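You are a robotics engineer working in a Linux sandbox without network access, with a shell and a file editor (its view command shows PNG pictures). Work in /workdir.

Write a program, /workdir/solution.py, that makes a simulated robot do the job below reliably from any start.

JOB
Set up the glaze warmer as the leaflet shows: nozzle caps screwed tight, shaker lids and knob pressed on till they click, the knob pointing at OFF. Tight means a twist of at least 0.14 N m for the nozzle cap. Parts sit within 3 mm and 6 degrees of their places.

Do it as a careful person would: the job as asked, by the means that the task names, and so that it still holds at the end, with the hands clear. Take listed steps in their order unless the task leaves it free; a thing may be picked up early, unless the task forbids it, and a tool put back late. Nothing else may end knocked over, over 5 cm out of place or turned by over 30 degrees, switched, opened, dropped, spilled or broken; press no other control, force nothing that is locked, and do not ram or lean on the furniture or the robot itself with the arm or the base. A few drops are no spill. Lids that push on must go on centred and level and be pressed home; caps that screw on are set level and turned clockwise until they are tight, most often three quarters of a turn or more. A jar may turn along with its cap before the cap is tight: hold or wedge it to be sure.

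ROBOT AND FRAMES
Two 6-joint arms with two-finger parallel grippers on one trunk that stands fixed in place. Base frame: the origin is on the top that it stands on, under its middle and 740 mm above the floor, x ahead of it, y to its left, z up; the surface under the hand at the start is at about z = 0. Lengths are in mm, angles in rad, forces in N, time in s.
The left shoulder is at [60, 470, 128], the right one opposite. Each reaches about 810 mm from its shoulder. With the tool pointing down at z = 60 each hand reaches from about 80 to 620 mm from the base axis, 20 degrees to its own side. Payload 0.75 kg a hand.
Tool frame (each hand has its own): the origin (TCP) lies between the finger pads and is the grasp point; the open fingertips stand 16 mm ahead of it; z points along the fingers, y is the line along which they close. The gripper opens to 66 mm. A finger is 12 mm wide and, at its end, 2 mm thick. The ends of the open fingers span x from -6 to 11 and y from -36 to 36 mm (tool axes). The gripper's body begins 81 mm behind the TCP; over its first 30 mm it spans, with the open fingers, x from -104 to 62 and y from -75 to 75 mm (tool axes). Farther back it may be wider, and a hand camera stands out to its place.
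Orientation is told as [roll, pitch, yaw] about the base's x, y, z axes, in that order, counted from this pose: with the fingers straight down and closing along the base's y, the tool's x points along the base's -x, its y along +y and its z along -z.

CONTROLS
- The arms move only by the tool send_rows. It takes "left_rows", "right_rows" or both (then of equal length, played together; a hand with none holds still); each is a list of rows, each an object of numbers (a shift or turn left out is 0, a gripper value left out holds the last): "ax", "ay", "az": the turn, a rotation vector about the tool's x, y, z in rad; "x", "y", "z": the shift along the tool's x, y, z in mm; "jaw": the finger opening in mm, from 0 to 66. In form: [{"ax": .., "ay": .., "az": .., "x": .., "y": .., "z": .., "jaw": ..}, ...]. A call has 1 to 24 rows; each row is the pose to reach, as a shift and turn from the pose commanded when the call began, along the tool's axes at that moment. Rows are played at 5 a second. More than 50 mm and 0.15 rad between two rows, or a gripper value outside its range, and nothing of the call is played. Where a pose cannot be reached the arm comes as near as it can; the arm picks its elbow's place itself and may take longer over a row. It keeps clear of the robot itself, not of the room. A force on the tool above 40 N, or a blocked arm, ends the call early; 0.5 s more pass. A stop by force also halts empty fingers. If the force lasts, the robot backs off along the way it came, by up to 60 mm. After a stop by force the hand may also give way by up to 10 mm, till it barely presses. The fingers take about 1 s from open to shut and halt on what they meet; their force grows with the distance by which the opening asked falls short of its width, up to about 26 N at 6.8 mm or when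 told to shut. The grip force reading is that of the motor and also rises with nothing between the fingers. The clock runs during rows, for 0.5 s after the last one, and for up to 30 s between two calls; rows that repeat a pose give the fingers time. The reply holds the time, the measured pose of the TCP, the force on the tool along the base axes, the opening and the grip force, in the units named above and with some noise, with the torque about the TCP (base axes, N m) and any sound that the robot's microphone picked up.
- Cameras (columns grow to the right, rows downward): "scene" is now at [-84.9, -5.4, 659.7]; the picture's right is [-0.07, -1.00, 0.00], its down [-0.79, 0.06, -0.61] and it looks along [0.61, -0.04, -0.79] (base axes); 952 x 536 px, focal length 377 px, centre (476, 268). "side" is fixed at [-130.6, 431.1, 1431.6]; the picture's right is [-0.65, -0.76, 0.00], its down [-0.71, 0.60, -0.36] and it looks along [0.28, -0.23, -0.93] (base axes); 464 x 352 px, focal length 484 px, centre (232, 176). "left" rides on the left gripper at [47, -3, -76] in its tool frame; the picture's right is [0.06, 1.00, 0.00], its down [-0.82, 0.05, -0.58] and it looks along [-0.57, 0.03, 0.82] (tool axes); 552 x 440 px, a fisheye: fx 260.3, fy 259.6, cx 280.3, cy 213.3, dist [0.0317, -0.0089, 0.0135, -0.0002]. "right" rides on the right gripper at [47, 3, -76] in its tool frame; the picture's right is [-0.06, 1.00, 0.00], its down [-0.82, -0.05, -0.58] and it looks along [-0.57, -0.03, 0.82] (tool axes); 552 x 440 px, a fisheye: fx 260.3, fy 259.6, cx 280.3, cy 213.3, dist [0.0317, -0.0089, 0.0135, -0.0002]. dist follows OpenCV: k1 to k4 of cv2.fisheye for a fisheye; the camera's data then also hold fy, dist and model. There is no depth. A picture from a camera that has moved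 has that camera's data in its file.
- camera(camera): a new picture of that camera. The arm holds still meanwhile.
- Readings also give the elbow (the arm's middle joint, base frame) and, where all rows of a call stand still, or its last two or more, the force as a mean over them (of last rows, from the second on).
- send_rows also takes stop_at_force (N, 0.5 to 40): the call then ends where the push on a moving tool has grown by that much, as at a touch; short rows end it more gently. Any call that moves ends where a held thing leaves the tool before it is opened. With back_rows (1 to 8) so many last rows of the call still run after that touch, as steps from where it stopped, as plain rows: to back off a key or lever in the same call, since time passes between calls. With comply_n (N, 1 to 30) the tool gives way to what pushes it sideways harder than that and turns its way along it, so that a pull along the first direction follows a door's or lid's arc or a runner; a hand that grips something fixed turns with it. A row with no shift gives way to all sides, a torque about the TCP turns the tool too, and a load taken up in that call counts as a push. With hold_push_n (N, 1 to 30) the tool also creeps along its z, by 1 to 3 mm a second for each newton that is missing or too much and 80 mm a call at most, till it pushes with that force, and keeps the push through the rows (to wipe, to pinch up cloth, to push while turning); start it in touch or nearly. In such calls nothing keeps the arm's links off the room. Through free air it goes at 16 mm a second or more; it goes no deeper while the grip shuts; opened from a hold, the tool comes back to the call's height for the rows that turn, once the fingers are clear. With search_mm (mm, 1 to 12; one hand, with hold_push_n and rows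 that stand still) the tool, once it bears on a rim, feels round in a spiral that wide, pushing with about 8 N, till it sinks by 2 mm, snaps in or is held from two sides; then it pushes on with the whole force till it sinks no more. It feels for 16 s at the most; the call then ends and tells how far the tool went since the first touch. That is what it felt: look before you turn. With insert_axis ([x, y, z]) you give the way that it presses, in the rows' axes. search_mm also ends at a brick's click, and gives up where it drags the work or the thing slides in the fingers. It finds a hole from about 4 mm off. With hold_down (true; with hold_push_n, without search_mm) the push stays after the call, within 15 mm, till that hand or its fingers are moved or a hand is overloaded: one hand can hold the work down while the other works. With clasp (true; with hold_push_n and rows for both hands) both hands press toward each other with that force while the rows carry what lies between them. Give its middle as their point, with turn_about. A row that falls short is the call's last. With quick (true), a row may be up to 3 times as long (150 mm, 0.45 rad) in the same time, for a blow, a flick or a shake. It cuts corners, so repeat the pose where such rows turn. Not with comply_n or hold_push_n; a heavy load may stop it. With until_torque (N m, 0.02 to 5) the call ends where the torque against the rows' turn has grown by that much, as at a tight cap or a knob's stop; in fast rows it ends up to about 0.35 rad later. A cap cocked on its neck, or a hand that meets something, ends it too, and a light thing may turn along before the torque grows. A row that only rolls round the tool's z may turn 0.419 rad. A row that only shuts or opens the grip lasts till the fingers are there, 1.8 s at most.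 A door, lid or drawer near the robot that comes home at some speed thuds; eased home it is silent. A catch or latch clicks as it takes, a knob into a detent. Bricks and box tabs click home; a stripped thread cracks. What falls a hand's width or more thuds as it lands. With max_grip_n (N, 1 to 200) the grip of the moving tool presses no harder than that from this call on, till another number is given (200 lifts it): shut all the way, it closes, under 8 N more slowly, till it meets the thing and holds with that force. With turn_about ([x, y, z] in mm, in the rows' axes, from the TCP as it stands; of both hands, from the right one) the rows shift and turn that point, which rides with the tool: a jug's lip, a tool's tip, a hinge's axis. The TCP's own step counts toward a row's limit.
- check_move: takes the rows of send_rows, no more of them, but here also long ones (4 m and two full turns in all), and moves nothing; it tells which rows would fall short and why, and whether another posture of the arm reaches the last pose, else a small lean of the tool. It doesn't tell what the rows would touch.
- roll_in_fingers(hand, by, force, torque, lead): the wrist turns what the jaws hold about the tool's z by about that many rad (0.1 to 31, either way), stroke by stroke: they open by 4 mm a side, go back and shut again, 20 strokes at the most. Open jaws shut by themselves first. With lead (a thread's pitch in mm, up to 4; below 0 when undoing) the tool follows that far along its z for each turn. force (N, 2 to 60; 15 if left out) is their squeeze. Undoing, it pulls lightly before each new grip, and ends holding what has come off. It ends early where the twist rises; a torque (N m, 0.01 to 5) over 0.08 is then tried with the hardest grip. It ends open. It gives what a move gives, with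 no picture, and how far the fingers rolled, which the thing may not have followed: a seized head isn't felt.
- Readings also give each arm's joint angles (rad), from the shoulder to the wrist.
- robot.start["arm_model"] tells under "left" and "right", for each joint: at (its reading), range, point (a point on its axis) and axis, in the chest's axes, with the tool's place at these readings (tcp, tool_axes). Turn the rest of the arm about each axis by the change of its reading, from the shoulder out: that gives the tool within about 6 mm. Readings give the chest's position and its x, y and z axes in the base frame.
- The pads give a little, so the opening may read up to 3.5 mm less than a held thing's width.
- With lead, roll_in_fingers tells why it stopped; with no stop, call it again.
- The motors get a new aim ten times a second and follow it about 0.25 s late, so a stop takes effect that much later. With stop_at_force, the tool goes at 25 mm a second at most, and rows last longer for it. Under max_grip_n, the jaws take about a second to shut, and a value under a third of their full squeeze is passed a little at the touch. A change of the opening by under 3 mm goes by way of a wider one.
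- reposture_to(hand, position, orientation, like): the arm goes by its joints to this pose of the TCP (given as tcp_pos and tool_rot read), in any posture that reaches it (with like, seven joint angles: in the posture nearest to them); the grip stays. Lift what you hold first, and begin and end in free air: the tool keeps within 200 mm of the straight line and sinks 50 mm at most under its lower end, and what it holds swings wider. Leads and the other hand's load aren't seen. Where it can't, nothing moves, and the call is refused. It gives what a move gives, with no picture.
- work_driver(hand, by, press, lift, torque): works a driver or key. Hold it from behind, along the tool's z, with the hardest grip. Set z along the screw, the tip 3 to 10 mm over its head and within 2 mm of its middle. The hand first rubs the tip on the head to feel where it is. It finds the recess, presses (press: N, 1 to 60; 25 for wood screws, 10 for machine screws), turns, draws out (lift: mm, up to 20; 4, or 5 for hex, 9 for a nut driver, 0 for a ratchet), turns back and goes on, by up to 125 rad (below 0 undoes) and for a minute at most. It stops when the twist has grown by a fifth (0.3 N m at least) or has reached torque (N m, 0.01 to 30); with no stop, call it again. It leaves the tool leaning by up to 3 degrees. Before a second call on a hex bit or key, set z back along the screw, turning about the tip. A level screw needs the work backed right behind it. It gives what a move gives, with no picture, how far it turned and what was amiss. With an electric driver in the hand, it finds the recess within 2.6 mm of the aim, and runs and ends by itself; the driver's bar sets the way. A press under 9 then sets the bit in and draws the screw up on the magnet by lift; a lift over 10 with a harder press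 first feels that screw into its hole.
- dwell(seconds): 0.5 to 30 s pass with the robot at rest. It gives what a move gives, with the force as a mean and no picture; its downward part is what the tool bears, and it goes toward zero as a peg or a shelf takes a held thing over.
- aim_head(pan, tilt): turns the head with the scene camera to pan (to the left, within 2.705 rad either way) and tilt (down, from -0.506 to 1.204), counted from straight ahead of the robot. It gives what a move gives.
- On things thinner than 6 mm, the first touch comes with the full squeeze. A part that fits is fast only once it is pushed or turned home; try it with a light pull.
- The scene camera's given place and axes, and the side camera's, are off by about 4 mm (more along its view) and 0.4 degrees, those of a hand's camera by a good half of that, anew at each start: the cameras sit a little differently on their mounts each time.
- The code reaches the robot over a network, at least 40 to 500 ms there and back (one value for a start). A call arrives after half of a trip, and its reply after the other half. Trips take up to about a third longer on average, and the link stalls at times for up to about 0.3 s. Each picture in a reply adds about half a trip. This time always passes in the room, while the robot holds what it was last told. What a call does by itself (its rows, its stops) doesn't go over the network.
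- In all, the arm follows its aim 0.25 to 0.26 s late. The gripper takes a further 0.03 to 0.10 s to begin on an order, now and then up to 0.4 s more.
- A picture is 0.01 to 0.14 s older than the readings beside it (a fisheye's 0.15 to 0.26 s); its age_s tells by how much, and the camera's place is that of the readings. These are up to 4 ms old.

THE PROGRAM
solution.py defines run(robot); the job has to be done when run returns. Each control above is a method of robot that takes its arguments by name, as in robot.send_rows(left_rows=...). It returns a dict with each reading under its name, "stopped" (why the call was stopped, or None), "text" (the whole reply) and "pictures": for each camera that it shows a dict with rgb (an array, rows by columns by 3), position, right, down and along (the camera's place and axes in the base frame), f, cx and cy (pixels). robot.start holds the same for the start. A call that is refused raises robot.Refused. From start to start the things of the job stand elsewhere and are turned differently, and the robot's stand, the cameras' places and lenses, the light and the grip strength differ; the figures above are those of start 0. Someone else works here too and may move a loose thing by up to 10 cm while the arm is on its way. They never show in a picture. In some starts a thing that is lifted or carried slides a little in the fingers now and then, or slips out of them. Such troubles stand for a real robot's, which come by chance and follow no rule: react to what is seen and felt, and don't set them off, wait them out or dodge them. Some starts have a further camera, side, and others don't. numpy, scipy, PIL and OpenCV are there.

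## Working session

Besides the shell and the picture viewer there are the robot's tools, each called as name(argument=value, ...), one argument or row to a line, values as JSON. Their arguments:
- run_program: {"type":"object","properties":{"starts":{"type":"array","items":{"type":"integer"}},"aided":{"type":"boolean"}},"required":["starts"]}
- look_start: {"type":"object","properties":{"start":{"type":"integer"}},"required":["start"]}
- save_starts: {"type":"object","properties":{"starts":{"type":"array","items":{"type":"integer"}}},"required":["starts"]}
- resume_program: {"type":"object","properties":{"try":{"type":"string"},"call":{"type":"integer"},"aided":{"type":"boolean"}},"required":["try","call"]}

Start 0 reads:
clock: 0.0
left_tcp_pos: [346.0, 78.0, 244.3]
left_tool_rot: [0.011, 0.007, -0.002]
left_force: [0.2, 0.9, -0.8]
left_torque: [0.0, -0.03, 0.0]
left_finger_gap: 66.2
left_gripper_force: 0.0
left_joint angles: [0.941, 0.517, 0.0, 0.768, 0.0, 1.869, 0.937]
left_elbow: [177.1, 306.9, 358.0]
right_tcp_pos: [313.7, -165.3, 245.1]
right_tool_rot: [-0.01, 0.007, 0.0]
right_force: [-0.1, 0.5, -0.9]
right_torque: [-0.04, 0.01, 0.01]
right_finger_gap: 65.9
right_gripper_force: 0.1
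right_joint angles: [0.878, 0.138, 0.0, 1.34, -0.002, 1.677, 0.876]
right_elbow: [125.2, -394.1, 417.7]
chest position: [-0.1, -0.0, 128.1]
chest axes: [[1.0, 0.0, 0.0], [0.0, 1.0, 0.0], [0.0, 0.0, 1.0]]
head pan, tilt: [-0.072, 0.918]
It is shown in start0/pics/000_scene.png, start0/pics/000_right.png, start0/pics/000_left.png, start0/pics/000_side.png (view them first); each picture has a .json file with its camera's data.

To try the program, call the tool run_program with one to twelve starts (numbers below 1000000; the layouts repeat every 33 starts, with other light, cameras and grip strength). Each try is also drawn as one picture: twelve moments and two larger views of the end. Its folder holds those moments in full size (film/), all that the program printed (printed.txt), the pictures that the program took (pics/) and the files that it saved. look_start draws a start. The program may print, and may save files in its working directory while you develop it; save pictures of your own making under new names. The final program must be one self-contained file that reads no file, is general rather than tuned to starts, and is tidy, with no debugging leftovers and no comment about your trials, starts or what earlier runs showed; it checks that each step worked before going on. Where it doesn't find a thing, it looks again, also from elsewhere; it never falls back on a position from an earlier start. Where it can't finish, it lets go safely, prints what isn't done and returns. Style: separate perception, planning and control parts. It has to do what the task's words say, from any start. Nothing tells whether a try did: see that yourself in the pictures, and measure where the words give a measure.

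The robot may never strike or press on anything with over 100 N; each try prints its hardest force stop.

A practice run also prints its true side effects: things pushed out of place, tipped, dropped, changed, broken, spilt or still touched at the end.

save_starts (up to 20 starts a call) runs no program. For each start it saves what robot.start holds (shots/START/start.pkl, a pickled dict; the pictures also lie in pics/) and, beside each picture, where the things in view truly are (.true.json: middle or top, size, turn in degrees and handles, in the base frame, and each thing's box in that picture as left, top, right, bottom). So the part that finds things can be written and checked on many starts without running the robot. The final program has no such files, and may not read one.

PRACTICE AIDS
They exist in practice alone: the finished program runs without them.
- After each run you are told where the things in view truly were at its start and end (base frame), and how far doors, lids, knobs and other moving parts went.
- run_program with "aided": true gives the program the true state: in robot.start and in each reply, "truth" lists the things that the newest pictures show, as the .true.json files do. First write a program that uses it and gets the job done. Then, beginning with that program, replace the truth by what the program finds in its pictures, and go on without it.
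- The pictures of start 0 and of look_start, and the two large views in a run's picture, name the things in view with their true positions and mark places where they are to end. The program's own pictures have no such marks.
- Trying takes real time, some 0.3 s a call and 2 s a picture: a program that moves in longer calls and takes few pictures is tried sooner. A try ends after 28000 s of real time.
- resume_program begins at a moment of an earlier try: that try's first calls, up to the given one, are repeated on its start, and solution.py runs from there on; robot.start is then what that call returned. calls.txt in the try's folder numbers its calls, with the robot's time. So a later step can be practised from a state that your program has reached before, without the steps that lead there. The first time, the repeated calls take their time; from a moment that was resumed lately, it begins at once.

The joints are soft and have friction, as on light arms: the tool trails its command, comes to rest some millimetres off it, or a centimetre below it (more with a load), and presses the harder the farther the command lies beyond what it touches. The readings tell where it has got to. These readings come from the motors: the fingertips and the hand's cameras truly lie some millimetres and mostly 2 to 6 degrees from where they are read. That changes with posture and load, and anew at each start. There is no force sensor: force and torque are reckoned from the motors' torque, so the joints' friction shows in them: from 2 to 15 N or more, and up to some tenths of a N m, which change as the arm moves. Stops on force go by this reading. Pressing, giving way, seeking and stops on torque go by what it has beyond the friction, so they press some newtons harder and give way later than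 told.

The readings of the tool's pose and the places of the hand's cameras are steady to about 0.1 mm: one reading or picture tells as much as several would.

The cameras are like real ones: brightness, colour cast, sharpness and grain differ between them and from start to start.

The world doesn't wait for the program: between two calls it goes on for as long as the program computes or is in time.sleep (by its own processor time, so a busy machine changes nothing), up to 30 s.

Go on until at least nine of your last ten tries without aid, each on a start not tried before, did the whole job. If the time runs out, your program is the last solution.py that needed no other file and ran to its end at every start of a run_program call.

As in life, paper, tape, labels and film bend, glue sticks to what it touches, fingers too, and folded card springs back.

```bash
cd /workdir; ls -laR . | head -50; cat start0/pics/*.json; nproc; free -g; python3 -c "import cv2, numpy, scipy; print(cv2.__version__, numpy.__version__, scipy.__version__)"; python3 --version; pip list 2>/dev/null
```

```text
.:
total 16
drwxr-xr-x  4 agent agent 4096 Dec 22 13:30 .
drwxr-xr-x 22 root  root  4096 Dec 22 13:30 ..
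drwxr-xr-x  2 agent agent 4096 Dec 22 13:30 pics
drwxr-xr-x  3 agent agent 4096 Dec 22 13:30 start0

./pics:
total 8
drwxr-xr-x 2 agent agent 4096 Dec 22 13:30 .
drwxr-xr-x 4 agent agent 4096 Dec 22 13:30 ..

./start0:
total 12
drwxr-xr-x 3 agent agent 4096 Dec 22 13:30 .
drwxr-xr-x 4 agent agent 4096 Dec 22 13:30 ..
drwxr-xr-x 2 agent agent 4096 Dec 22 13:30 pics

./start0/pics:
total 1532
drwxr-xr-x 2 agent agent   4096 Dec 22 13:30 .
drwxr-xr-x 3 agent agent   4096 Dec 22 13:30 ..
-rw-r--r-- 1 agent agent    269 Jan  1  1970 000_left.json
-rw-r--r-- 1 agent agent 326431 Jan  1  1970 000_left.png
-rw-r--r-- 1 agent agent    275 Jan  1  1970 000_right.json
-rw-r--r-- 1 agent agent 323834 Jan  1  1970 000_right.png
-rw-r--r-- 1 agent agent    193 Jan  1  1970 000_scene.json
-rw-r--r-- 1 agent agent 624693 Jan  1  1970 000_scene.png
-rw-r--r-- 1 agent agent    195 Jan  1  1970 000_side.json
-rw-r--r-- 1 agent agent 260192 Jan  1  1970 000_side.png
{"position": [298.6, 74.3, 319.4], "right": [-0.0583, 0.9982, 0.011], "down": [0.8209, 0.0417, 0.5696], "along": [0.5681, 0.0423, -0.8218], "f": 260.3, "cx": 280.3, "cy": 213.3, "fy": 259.6, "dist": [0.0317, -0.0089, 0.0135, -0.0002], "model": "fisheye", "age_s": 0.22}{"position": [267.4, -161.5, 320.7], "right": [0.0585, 0.9983, -0.0107], "down": [0.8207, -0.0419, 0.5699], "along": [0.5684, -0.0422, -0.8216], "f": 260.3, "cx": 280.3, "cy": 213.3, "fy": 259.6, "dist": [0.0317, -0.0089, 0.0135, -0.0002], "model": "fisheye", "age_s": 0.219}{"position": [-84.9, -5.4, 659.7], "right": [-0.0717, -0.9974, 0.0], "down": [-0.7925, 0.057, -0.6072], "along": [0.6056, -0.0435, -0.7946], "f": 377.1, "cx": 476.0, "cy": 268.0, "age_s": 0.04}{"position": [-130.6, 431.1, 1431.6], "right": [-0.645, -0.7642, 0.0], "down": [-0.7122, 0.6011, -0.3625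], "along": [0.277, -0.2338, -0.932], "f": 483.6, "cx": 232.0, "cy": 176.0, "age_s": 0.101}2
               total        used        free      shared  buff/cache   available
Mem:               3           0           3           0           0           3
Swap:              0           0           0
4.12.0 2.3.5 1.16.1
Python 3.13.15
```

View /workdir/start0/pics/000_scene.png

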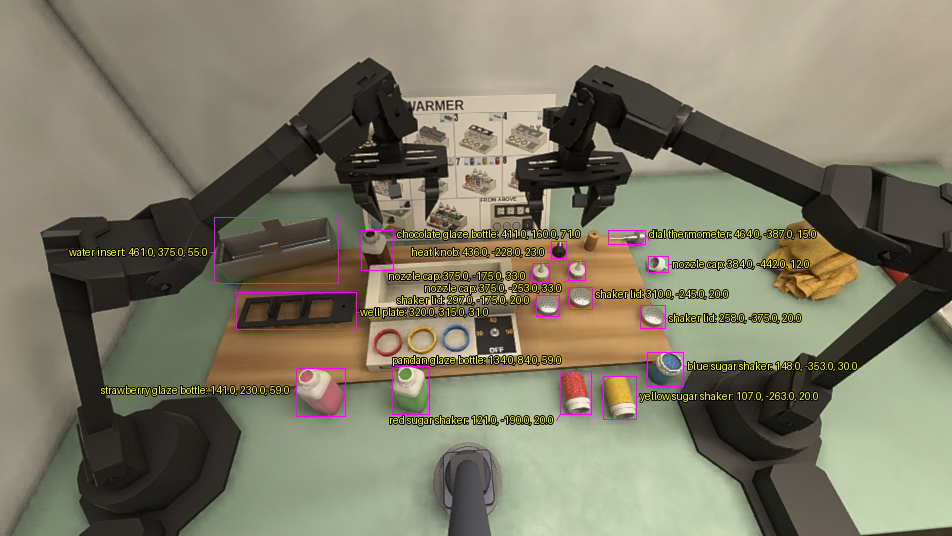

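View /workdir/start0/pics/000_right.png

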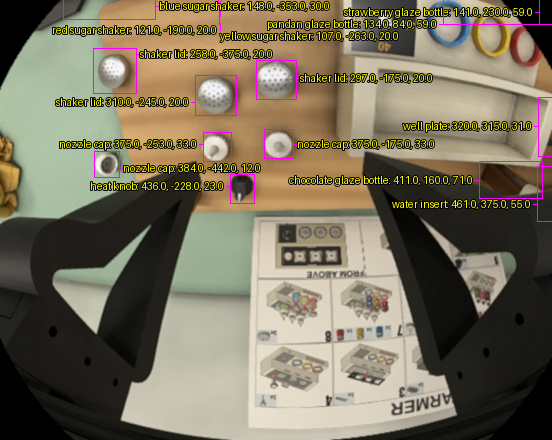

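View /workdir/start0/pics/000_left.png

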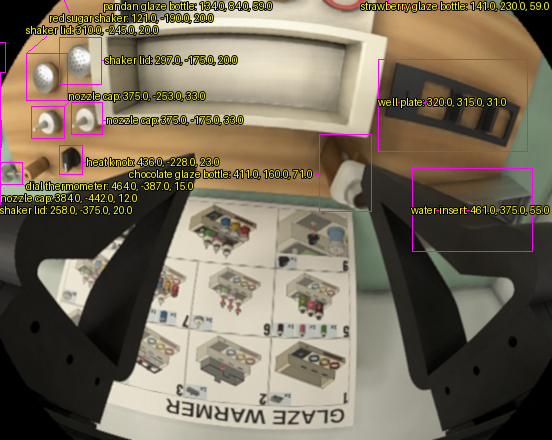

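View /workdir/start0/pics/000_side.png

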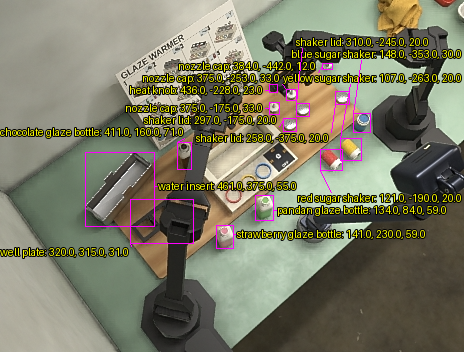

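save_starts(
  starts=[0,1,2,3,4,5,6,7,8,9,10,11,12,13,14,15,16,17,18,19],
)

```text
shots/0: start.pkl, pics/000_scene.true.json, pics/000_right.true.json, pics/000_left.true.json, pics/000_side.true.json
shots/1: start.pkl, pics/000_scene.true.json, pics/000_right.true.json, pics/000_left.true.json, pics/000_side.true.json
shots/2: start.pkl, pics/000_scene.true.json, pics/000_right.true.json, pics/000_left.true.json, pics/000_side.true.json
shots/3: start.pkl, pics/000_scene.true.json, pics/000_right.true.json, pics/000_left.true.json, pics/000_side.true.json
shots/4: start.pkl, pics/000_scene.true.json, pics/000_right.true.json, pics/000_left.true.json, pics/000_side.true.json
shots/5: start.pkl, pics/000_scene.true.json, pics/000_right.true.json, pics/000_left.true.json, pics/000_side.true.json
shots/6: start.pkl, pics/000_scene.true.json, pics/000_right.true.json, pics/000_left.true.json, pics/000_side.true.json
shots/7: start.pkl, pics/000_scene.true.json, pics/000_right.true.json, pics/000_left.true.json, pics/000_side.true.json
shots/8: start.pkl, pics/000_scene.true.json, pics/000_right.true.json, pics/000_left.true.json, pics/000_side.true.json
shots/9: start.pkl, pics/000_scene.true.json, pics/000_right.true.json, pics/000_left.true.json, pics/000_side.true.json
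shots/10: start.pkl, pics/000_scene.true.json, pics/000_right.true.json, pics/000_left.true.json, pics/000_side.true.json
shots/11: start.pkl, pics/000_scene.true.json, pics/000_right.true.json, pics/000_left.true.json, pics/000_side.true.json
shots/12: start.pkl, pics/000_scene.true.json, pics/000_right.true.json, pics/000_left.true.json, pics/000_side.true.json
shots/13: start.pkl, pics/000_scene.true.json, pics/000_right.true.json, pics/000_left.true.json, pics/000_side.true.json
shots/14: start.pkl, pics/000_scene.true.json, pics/000_right.true.json, pics/000_left.true.json, pics/000_side.true.json
shots/15: start.pkl, pics/000_scene.true.json, pics/000_right.true.json, pics/000_left.true.json, pics/000_side.true.json
shots/16: start.pkl, pics/000_scene.true.json, pics/000_right.true.json, pics/000_left.true.json, pics/000_side.true.json
shots/17: start.pkl, pics/000_scene.true.json, pics/000_right.true.json, pics/000_left.true.json, pics/000_side.true.json
shots/18: start.pkl, pics/000_scene.true.json, pics/000_right.true.json, pics/000_left.true.json, pics/000_side.true.json
shots/19: start.pkl, pics/000_scene.true.json, pics/000_right.true.json, pics/000_left.true.json, pics/000_side.true.json
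```

```bash
cd /workdir; ls -R shots/0; cat shots/0/pics/*scene.true.json; python3 -c "
import pickle
d=pickle.load(open('shots/0/start.pkl','rb'))
for k,v in d.items():
    if k!='pictures': print(k,':',v)
for k,v in d['pictures'].items(): print(k,{a:(b.shape if hasattr(b,'shape') else b) for a,b in v.items()})
"
```

```text
shots/0:
pics
start.pkl

shots/0/pics:
000_left.json
000_left.png
000_left.true.json
000_right.json
000_right.png
000_right.true.json
000_scene.json
000_scene.png
000_scene.true.json
000_side.json
000_side.png
000_side.true.json
{"time_s": 0.0, "things": [{"name": "water insert", "centre": [461.0, 375.0, 55.0], "size": [223.0, 76.0, 86.0], "yaw": -77.0, "tilt": 0, "foot_top_z": [12.0, 98.0], "box": [214, 217, 338, 283]}, {"name": "well plate", "centre": [320.0, 315.0, 31.0], "size": [215.0, 67.0, 22.0], "yaw": -90.0, "tilt": 0, "foot_top_z": [20.0, 42.0], "box": [236, 292, 356, 329]}, {"name": "chocolate glaze bottle", "centre": [411.0, 160.0, 71.0], "size": [42.0, 42.0, 118.0], "yaw": 77.0, "tilt": 0, "foot_top_z": [12.0, 130.0], "box": [361, 230, 393, 270]}, {"name": "strawberry glaze bottle", "centre": [141.0, 230.0, 59.0], "size": [42.0, 42.0, 118.0], "yaw": 71.0, "tilt": 0, "foot_top_z": [0.0, 118.0], "box": [296, 368, 345, 416]}, {"name": "pandan glaze bottle", "centre": [134.0, 84.0, 59.0], "size": [42.0, 42.0, 118.0], "yaw": -109.0, "tilt": 0, "foot_top_z": [0.0, 118.0], "box": [392, 366, 429, 414]}, {"name": "red sugar shaker", "centre": [121.0, -190.0, 20.0], "size": [40.0, 40.0, 60.0], "yaw": 90.0, "tilt": 90, "foot_top_z": [-4.0, 43.0], "box": [560, 371, 591, 414]}, {"name": "yellow sugar shaker", "centre": [107.0, -263.0, 20.0], "size": [40.0, 40.0, 60.0], "yaw": 89.0, "tilt": 90, "foot_top_z": [-8.0, 47.0], "box": [603, 376, 636, 419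]}, {"name": "blue sugar shaker", "centre": [148.0, -353.0, 30.0], "size": [40.0, 40.0, 60.0], "yaw": -110.0, "tilt": 0, "foot_top_z": [0.0, 60.0], "box": [647, 352, 683, 386]}, {"name": "dial thermometer", "centre": [464.0, -387.0, 15.0], "size": [33.0, 33.0, 77.0], "yaw": 0.0, "tilt": 88, "foot_top_z": [-4.0, 35.0], "box": [608, 230, 645, 244]}, {"name": "nozzle cap", "centre": [375.0, -175.0, 33.0], "size": [33.0, 33.0, 42.0], "yaw": -90.0, "tilt": 0, "foot_top_z": [12.0, 54.0], "box": [532, 263, 549, 282]}, {"name": "nozzle cap", "centre": [375.0, -253.0, 33.0], "size": [33.0, 33.0, 42.0], "yaw": -90.0, "tilt": 0, "foot_top_z": [12.0, 54.0], "box": [568, 261, 585, 280]}, {"name": "nozzle cap", "centre": [384.0, -442.0, 12.0], "size": [33.0, 33.0, 42.0], "yaw": 133.0, "tilt": 117, "foot_top_z": [-18.0, 41.0], "box": [648, 256, 668, 272]}, {"name": "shaker lid", "centre": [297.0, -175.0, 20.0], "size": [43.0, 43.0, 16.0], "yaw": -90.0, "tilt": 0, "foot_top_z": [12.0, 28.0], "box": [536, 295, 559, 316]}, {"name": "shaker lid", "centre": [310.0, -245.0, 20.0], "size": [43.0, 43.0, 16.0], "yaw": 115.0, "tilt": 0, "foot_top_z": [12.0, 28.0], "box": [569, 287, 592, 309]}, {"name": "shaker lid", "centre": [258.0, -375.0, 20.0], "size": [43.0, 43.0, 16.0], "yaw": 140.0, "tilt": 0, "foot_top_z": [12.0, 28.0], "box": [640, 305, 665, 328]}, {"name": "heat knob", "centre": [436.0, -228.0, 23.0], "size": [32.0, 35.0, 21.0], "yaw": 78.0, "tilt": 0, "foot_top_z": [12.0, 33.0], "box": [551, 241, 566, 258]}]}stopped : None
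text : clock: 0.0
left_tcp_pos: [346.0, 78.0, 244.3]
left_tool_rot: [0.011, 0.007, -0.002]
left_force: [0.2, 0.9, -0.8]
left_torque: [0.0, -0.03, 0.0]
left_finger_gap: 66.2
left_gripper_force: 0.0
left_joint angles: [0.941, 0.517, 0.0, 0.768, 0.0, 1.869, 0.937]
left_elbow: [177.1, 306.9, 358.0]
right_tcp_pos: [313.7, -165.3, 245.1]
right_tool_rot: [-0.01, 0.007, 0.0]
right_force: [-0.1, 0.5, -0.9]
right_torque: [-0.04, 0.01, 0.01]
right_finger_gap: 65.9
right_gripper_force: 0.1
right_joint angles: [0.878, 0.138, 0.0, 1.34, -0.002, 1.677, 0.876]
right_elbow: [125.2, -394.1, 417.7]
chest position: [-0.1, -0.0, 128.1]
chest axes: [[1.0, 0.0, 0.0], [0.0, 1.0, 0.0], [0.0, 0.0, 1.0]]
head pan, tilt: [-0.072, 0.918]
clock : 0.0
left_tcp_pos : [346.0, 78.0, 244.3]
left_tool_rot : [0.011, 0.007, -0.002]
left_force : [0.2, 0.9, -0.8]
left_torque : [0.0, -0.03, 0.0]
left_finger_gap : 66.2
left_gripper_force : 0.0
left_joint angles : [0.941, 0.517, 0.0, 0.768, 0.0, 1.869, 0.937]
left_elbow : [177.1, 306.9, 358.0]
right_tcp_pos : [313.7, -165.3, 245.1]
right_tool_rot : [-0.01, 0.007, 0.0]
right_force : [-0.1, 0.5, -0.9]
right_torque : [-0.04, 0.01, 0.01]
right_finger_gap : 65.9
right_gripper_force : 0.1
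right_joint angles : [0.878, 0.138, 0.0, 1.34, -0.002, 1.677, 0.876]
right_elbow : [125.2, -394.1, 417.7]
chest position : [-0.1, -0.0, 128.1]
chest axes : [[1.0, 0.0, 0.0], [0.0, 1.0, 0.0], [0.0, 0.0, 1.0]]
head pan, tilt : [-0.072, 0.918]
arm_model : {'left': {'at': [0.94056, 0.51697, 0.0, 0.76812, -0.00017, 1.86942, 0.93724], 'range': [[-3.05433, 3.05433], [-1.81514, 1.22173], [0.0, 0.0], [0.03491, 3.10669], [-3.05433, 3.05433], [-1.8326, 2.19911], [-3.05433, 3.05433]], 'point': [[60.0, 470.0, -48.0], [60.0, 470.0, 0.0], [60.0, 470.0, 0.0], [177.9, 308.4, 231.4], [291.0, 153.3, 287.7], [347.5, 75.8, 315.9], [346.7, 76.9, 211.2]], 'axis': [[0.0, 0.0, -1.0], [0.8079, 0.5893, 0.0], [0.0, 0.0, 0.0], [0.8079, 0.5893, 0.0], [-0.5654, 0.7752, -0.2818], [0.8079, 0.5893, 0.0001], [0.0076, -0.0106, 0.9999]], 'slides': [False, False, False, False, False, False, False], 'tcp': [346.1, 77.9, 116.2], 'tool_axes': [[-1.0, 0.0026, 0.0068], [0.0027, 0.9999, 0.0105], [-0.0068, 0.0106, -0.9999]]}, 'right': {'at': [0.87755, 0.13788, 0.0, 1.33989, -0.00087, 1.67674, 0.8765], 'range': [[-3.05433, 3.05433], [-1.81514, 1.22173], [0.0, 0.0], [0.03491, 3.10669], [-3.05433, 3.05433], [-1.8326, 2.19911], [-3.05433, 3.05433]], 'point': [[60.0, -470.0, -48.0], [60.0, -470.0, 0.0], [60.0, -470.0, 0.0], [124.0, -392.9, 289.0], [251.3, -239.8, 307.6], [314.9, -163.2, 316.9], [314.2, -164.3, 212.1]], 'axis': [[0.0, 0.0, 1.0], [-0.7691, 0.6391, 0.0], [0.0, 0.0, 0.0], [-0.7691, 0.6391, 0.0], [0.6363, 0.7658, 0.0929], [-0.7691, 0.6392, -0.0009], [-0.0075, -0.0105, -0.9999]], 'slides': [False, False, False, False, False, False, False], 'tcp': [313.5, -165.3, 117.1], 'tool_axes': [[-1.0, 0.0, 0.0067], [-0.0001, 0.9999, -0.0105], [-0.0067, -0.0105, -0.9999]]}}
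scene {'position': (3,), 'right': (3,), 'down': (3,), 'along': (3,), 'f': 377.1, 'cx': 476.0, 'cy': 268.0, 'age_s': 0.04, 'rgb': (536, 952, 3)}
right {'position': (3,), 'right': (3,), 'down': (3,), 'along': (3,), 'f': 260.3, 'cx': 280.3, 'cy': 213.3, 'fy': 259.6, 'dist': (4,), 'model': 'fisheye', 'age_s': 0.219, 'rgb': (440, 552, 3)}
left {'position': (3,), 'right': (3,), 'down': (3,), 'along': (3,), 'f': 260.3, 'cx': 280.3, 'cy': 213.3, 'fy': 259.6, 'dist': (4,), 'model': 'fisheye', 'age_s': 0.22, 'rgb': (440, 552, 3)}
side {'position': (3,), 'right': (3,), 'down': (3,), 'along': (3,), 'f': 483.6, 'cx': 232.0, 'cy': 176.0, 'age_s': 0.101, 'rgb': (352, 464, 3)}
```

save_starts(
  starts=[20,21,22,23,24,25,26,27,28,29,30,31,32,33,34,35,36,37,38,39],
)

```text
shots/20: start.pkl, pics/000_scene.true.json, pics/000_right.true.json, pics/000_left.true.json, pics/000_side.true.json
shots/21: start.pkl, pics/000_scene.true.json, pics/000_right.true.json, pics/000_left.true.json, pics/000_side.true.json
shots/22: start.pkl, pics/000_scene.true.json, pics/000_right.true.json, pics/000_left.true.json, pics/000_side.true.json
shots/23: start.pkl, pics/000_scene.true.json, pics/000_right.true.json, pics/000_left.true.json, pics/000_side.true.json
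shots/24: start.pkl, pics/000_scene.true.json, pics/000_right.true.json, pics/000_left.true.json, pics/000_side.true.json
shots/25: start.pkl, pics/000_scene.true.json, pics/000_right.true.json, pics/000_left.true.json, pics/000_side.true.json
shots/26: start.pkl, pics/000_scene.true.json, pics/000_right.true.json, pics/000_left.true.json, pics/000_side.true.json
shots/27: start.pkl, pics/000_scene.true.json, pics/000_right.true.json, pics/000_left.true.json, pics/000_side.true.json
shots/28: start.pkl, pics/000_scene.true.json, pics/000_right.true.json, pics/000_left.true.json, pics/000_side.true.json
shots/29: start.pkl, pics/000_scene.true.json, pics/000_right.true.json, pics/000_left.true.json, pics/000_side.true.json
shots/30: start.pkl, pics/000_scene.true.json, pics/000_right.true.json, pics/000_left.true.json, pics/000_side.true.json
shots/31: start.pkl, pics/000_scene.true.json, pics/000_right.true.json, pics/000_left.true.json, pics/000_side.true.json
shots/32: start.pkl, pics/000_scene.true.json, pics/000_right.true.json, pics/000_left.true.json, pics/000_side.true.json
shots/33: start.pkl, pics/000_scene.true.json, pics/000_right.true.json, pics/000_left.true.json, pics/000_side.true.json
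shots/34: start.pkl, pics/000_scene.true.json, pics/000_right.true.json, pics/000_left.true.json, pics/000_side.true.json
shots/35: start.pkl, pics/000_scene.true.json, pics/000_right.true.json, pics/000_left.true.json, pics/000_side.true.json
shots/36: start.pkl, pics/000_scene.true.json, pics/000_right.true.json, pics/000_left.true.json, pics/000_side.true.json
shots/37: start.pkl, pics/000_scene.true.json, pics/000_right.true.json, pics/000_left.true.json, pics/000_side.true.json
shots/38: start.pkl, pics/000_scene.true.json, pics/000_right.true.json, pics/000_left.true.json, pics/000_side.true.json
shots/39: start.pkl, pics/000_scene.true.json, pics/000_right.true.json, pics/000_left.true.json, pics/000_side.true.json
```

```bash
cd /workdir; mkdir -p dev v; cat > dev/mont.py <<'E'
import cv2, numpy as np, sys
def mont(ims, cols, out=None, labels=None):
    h=max(i.shape[0] for i in ims); w=max(i.shape[1] for i in ims)
    rows=(len(ims)+cols-1)//cols
    M=np.zeros((rows*h,cols*w,3),np.uint8)
    for k,i in enumerate(ims):
        if i.ndim==2: i=cv2.cvtColor(i,cv2.COLOR_GRAY2BGR)
        i=i.copy()
        if labels: cv2.putText(i,str(labels[k]),(3,14),0,0.45,(0,255,255),1)
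        M[k//cols*h:k//cols*h+i.shape[0],k%cols*w:k%cols*w+i.shape[1]]=i
    if out: cv2.imwrite(out,M)
    return M
E
python3 -c "
import sys; sys.path.insert(0,'dev')
from mont import *
for j in range(4):
    ks=list(range(j*8,j*8+8))
    mont([cv2.imread(f'shots/{k}/pics/000_scene.png')[60:470,100:850] for k in ks],2,f'v/m{j}.png',ks)
"
```

```text
(no output)
```

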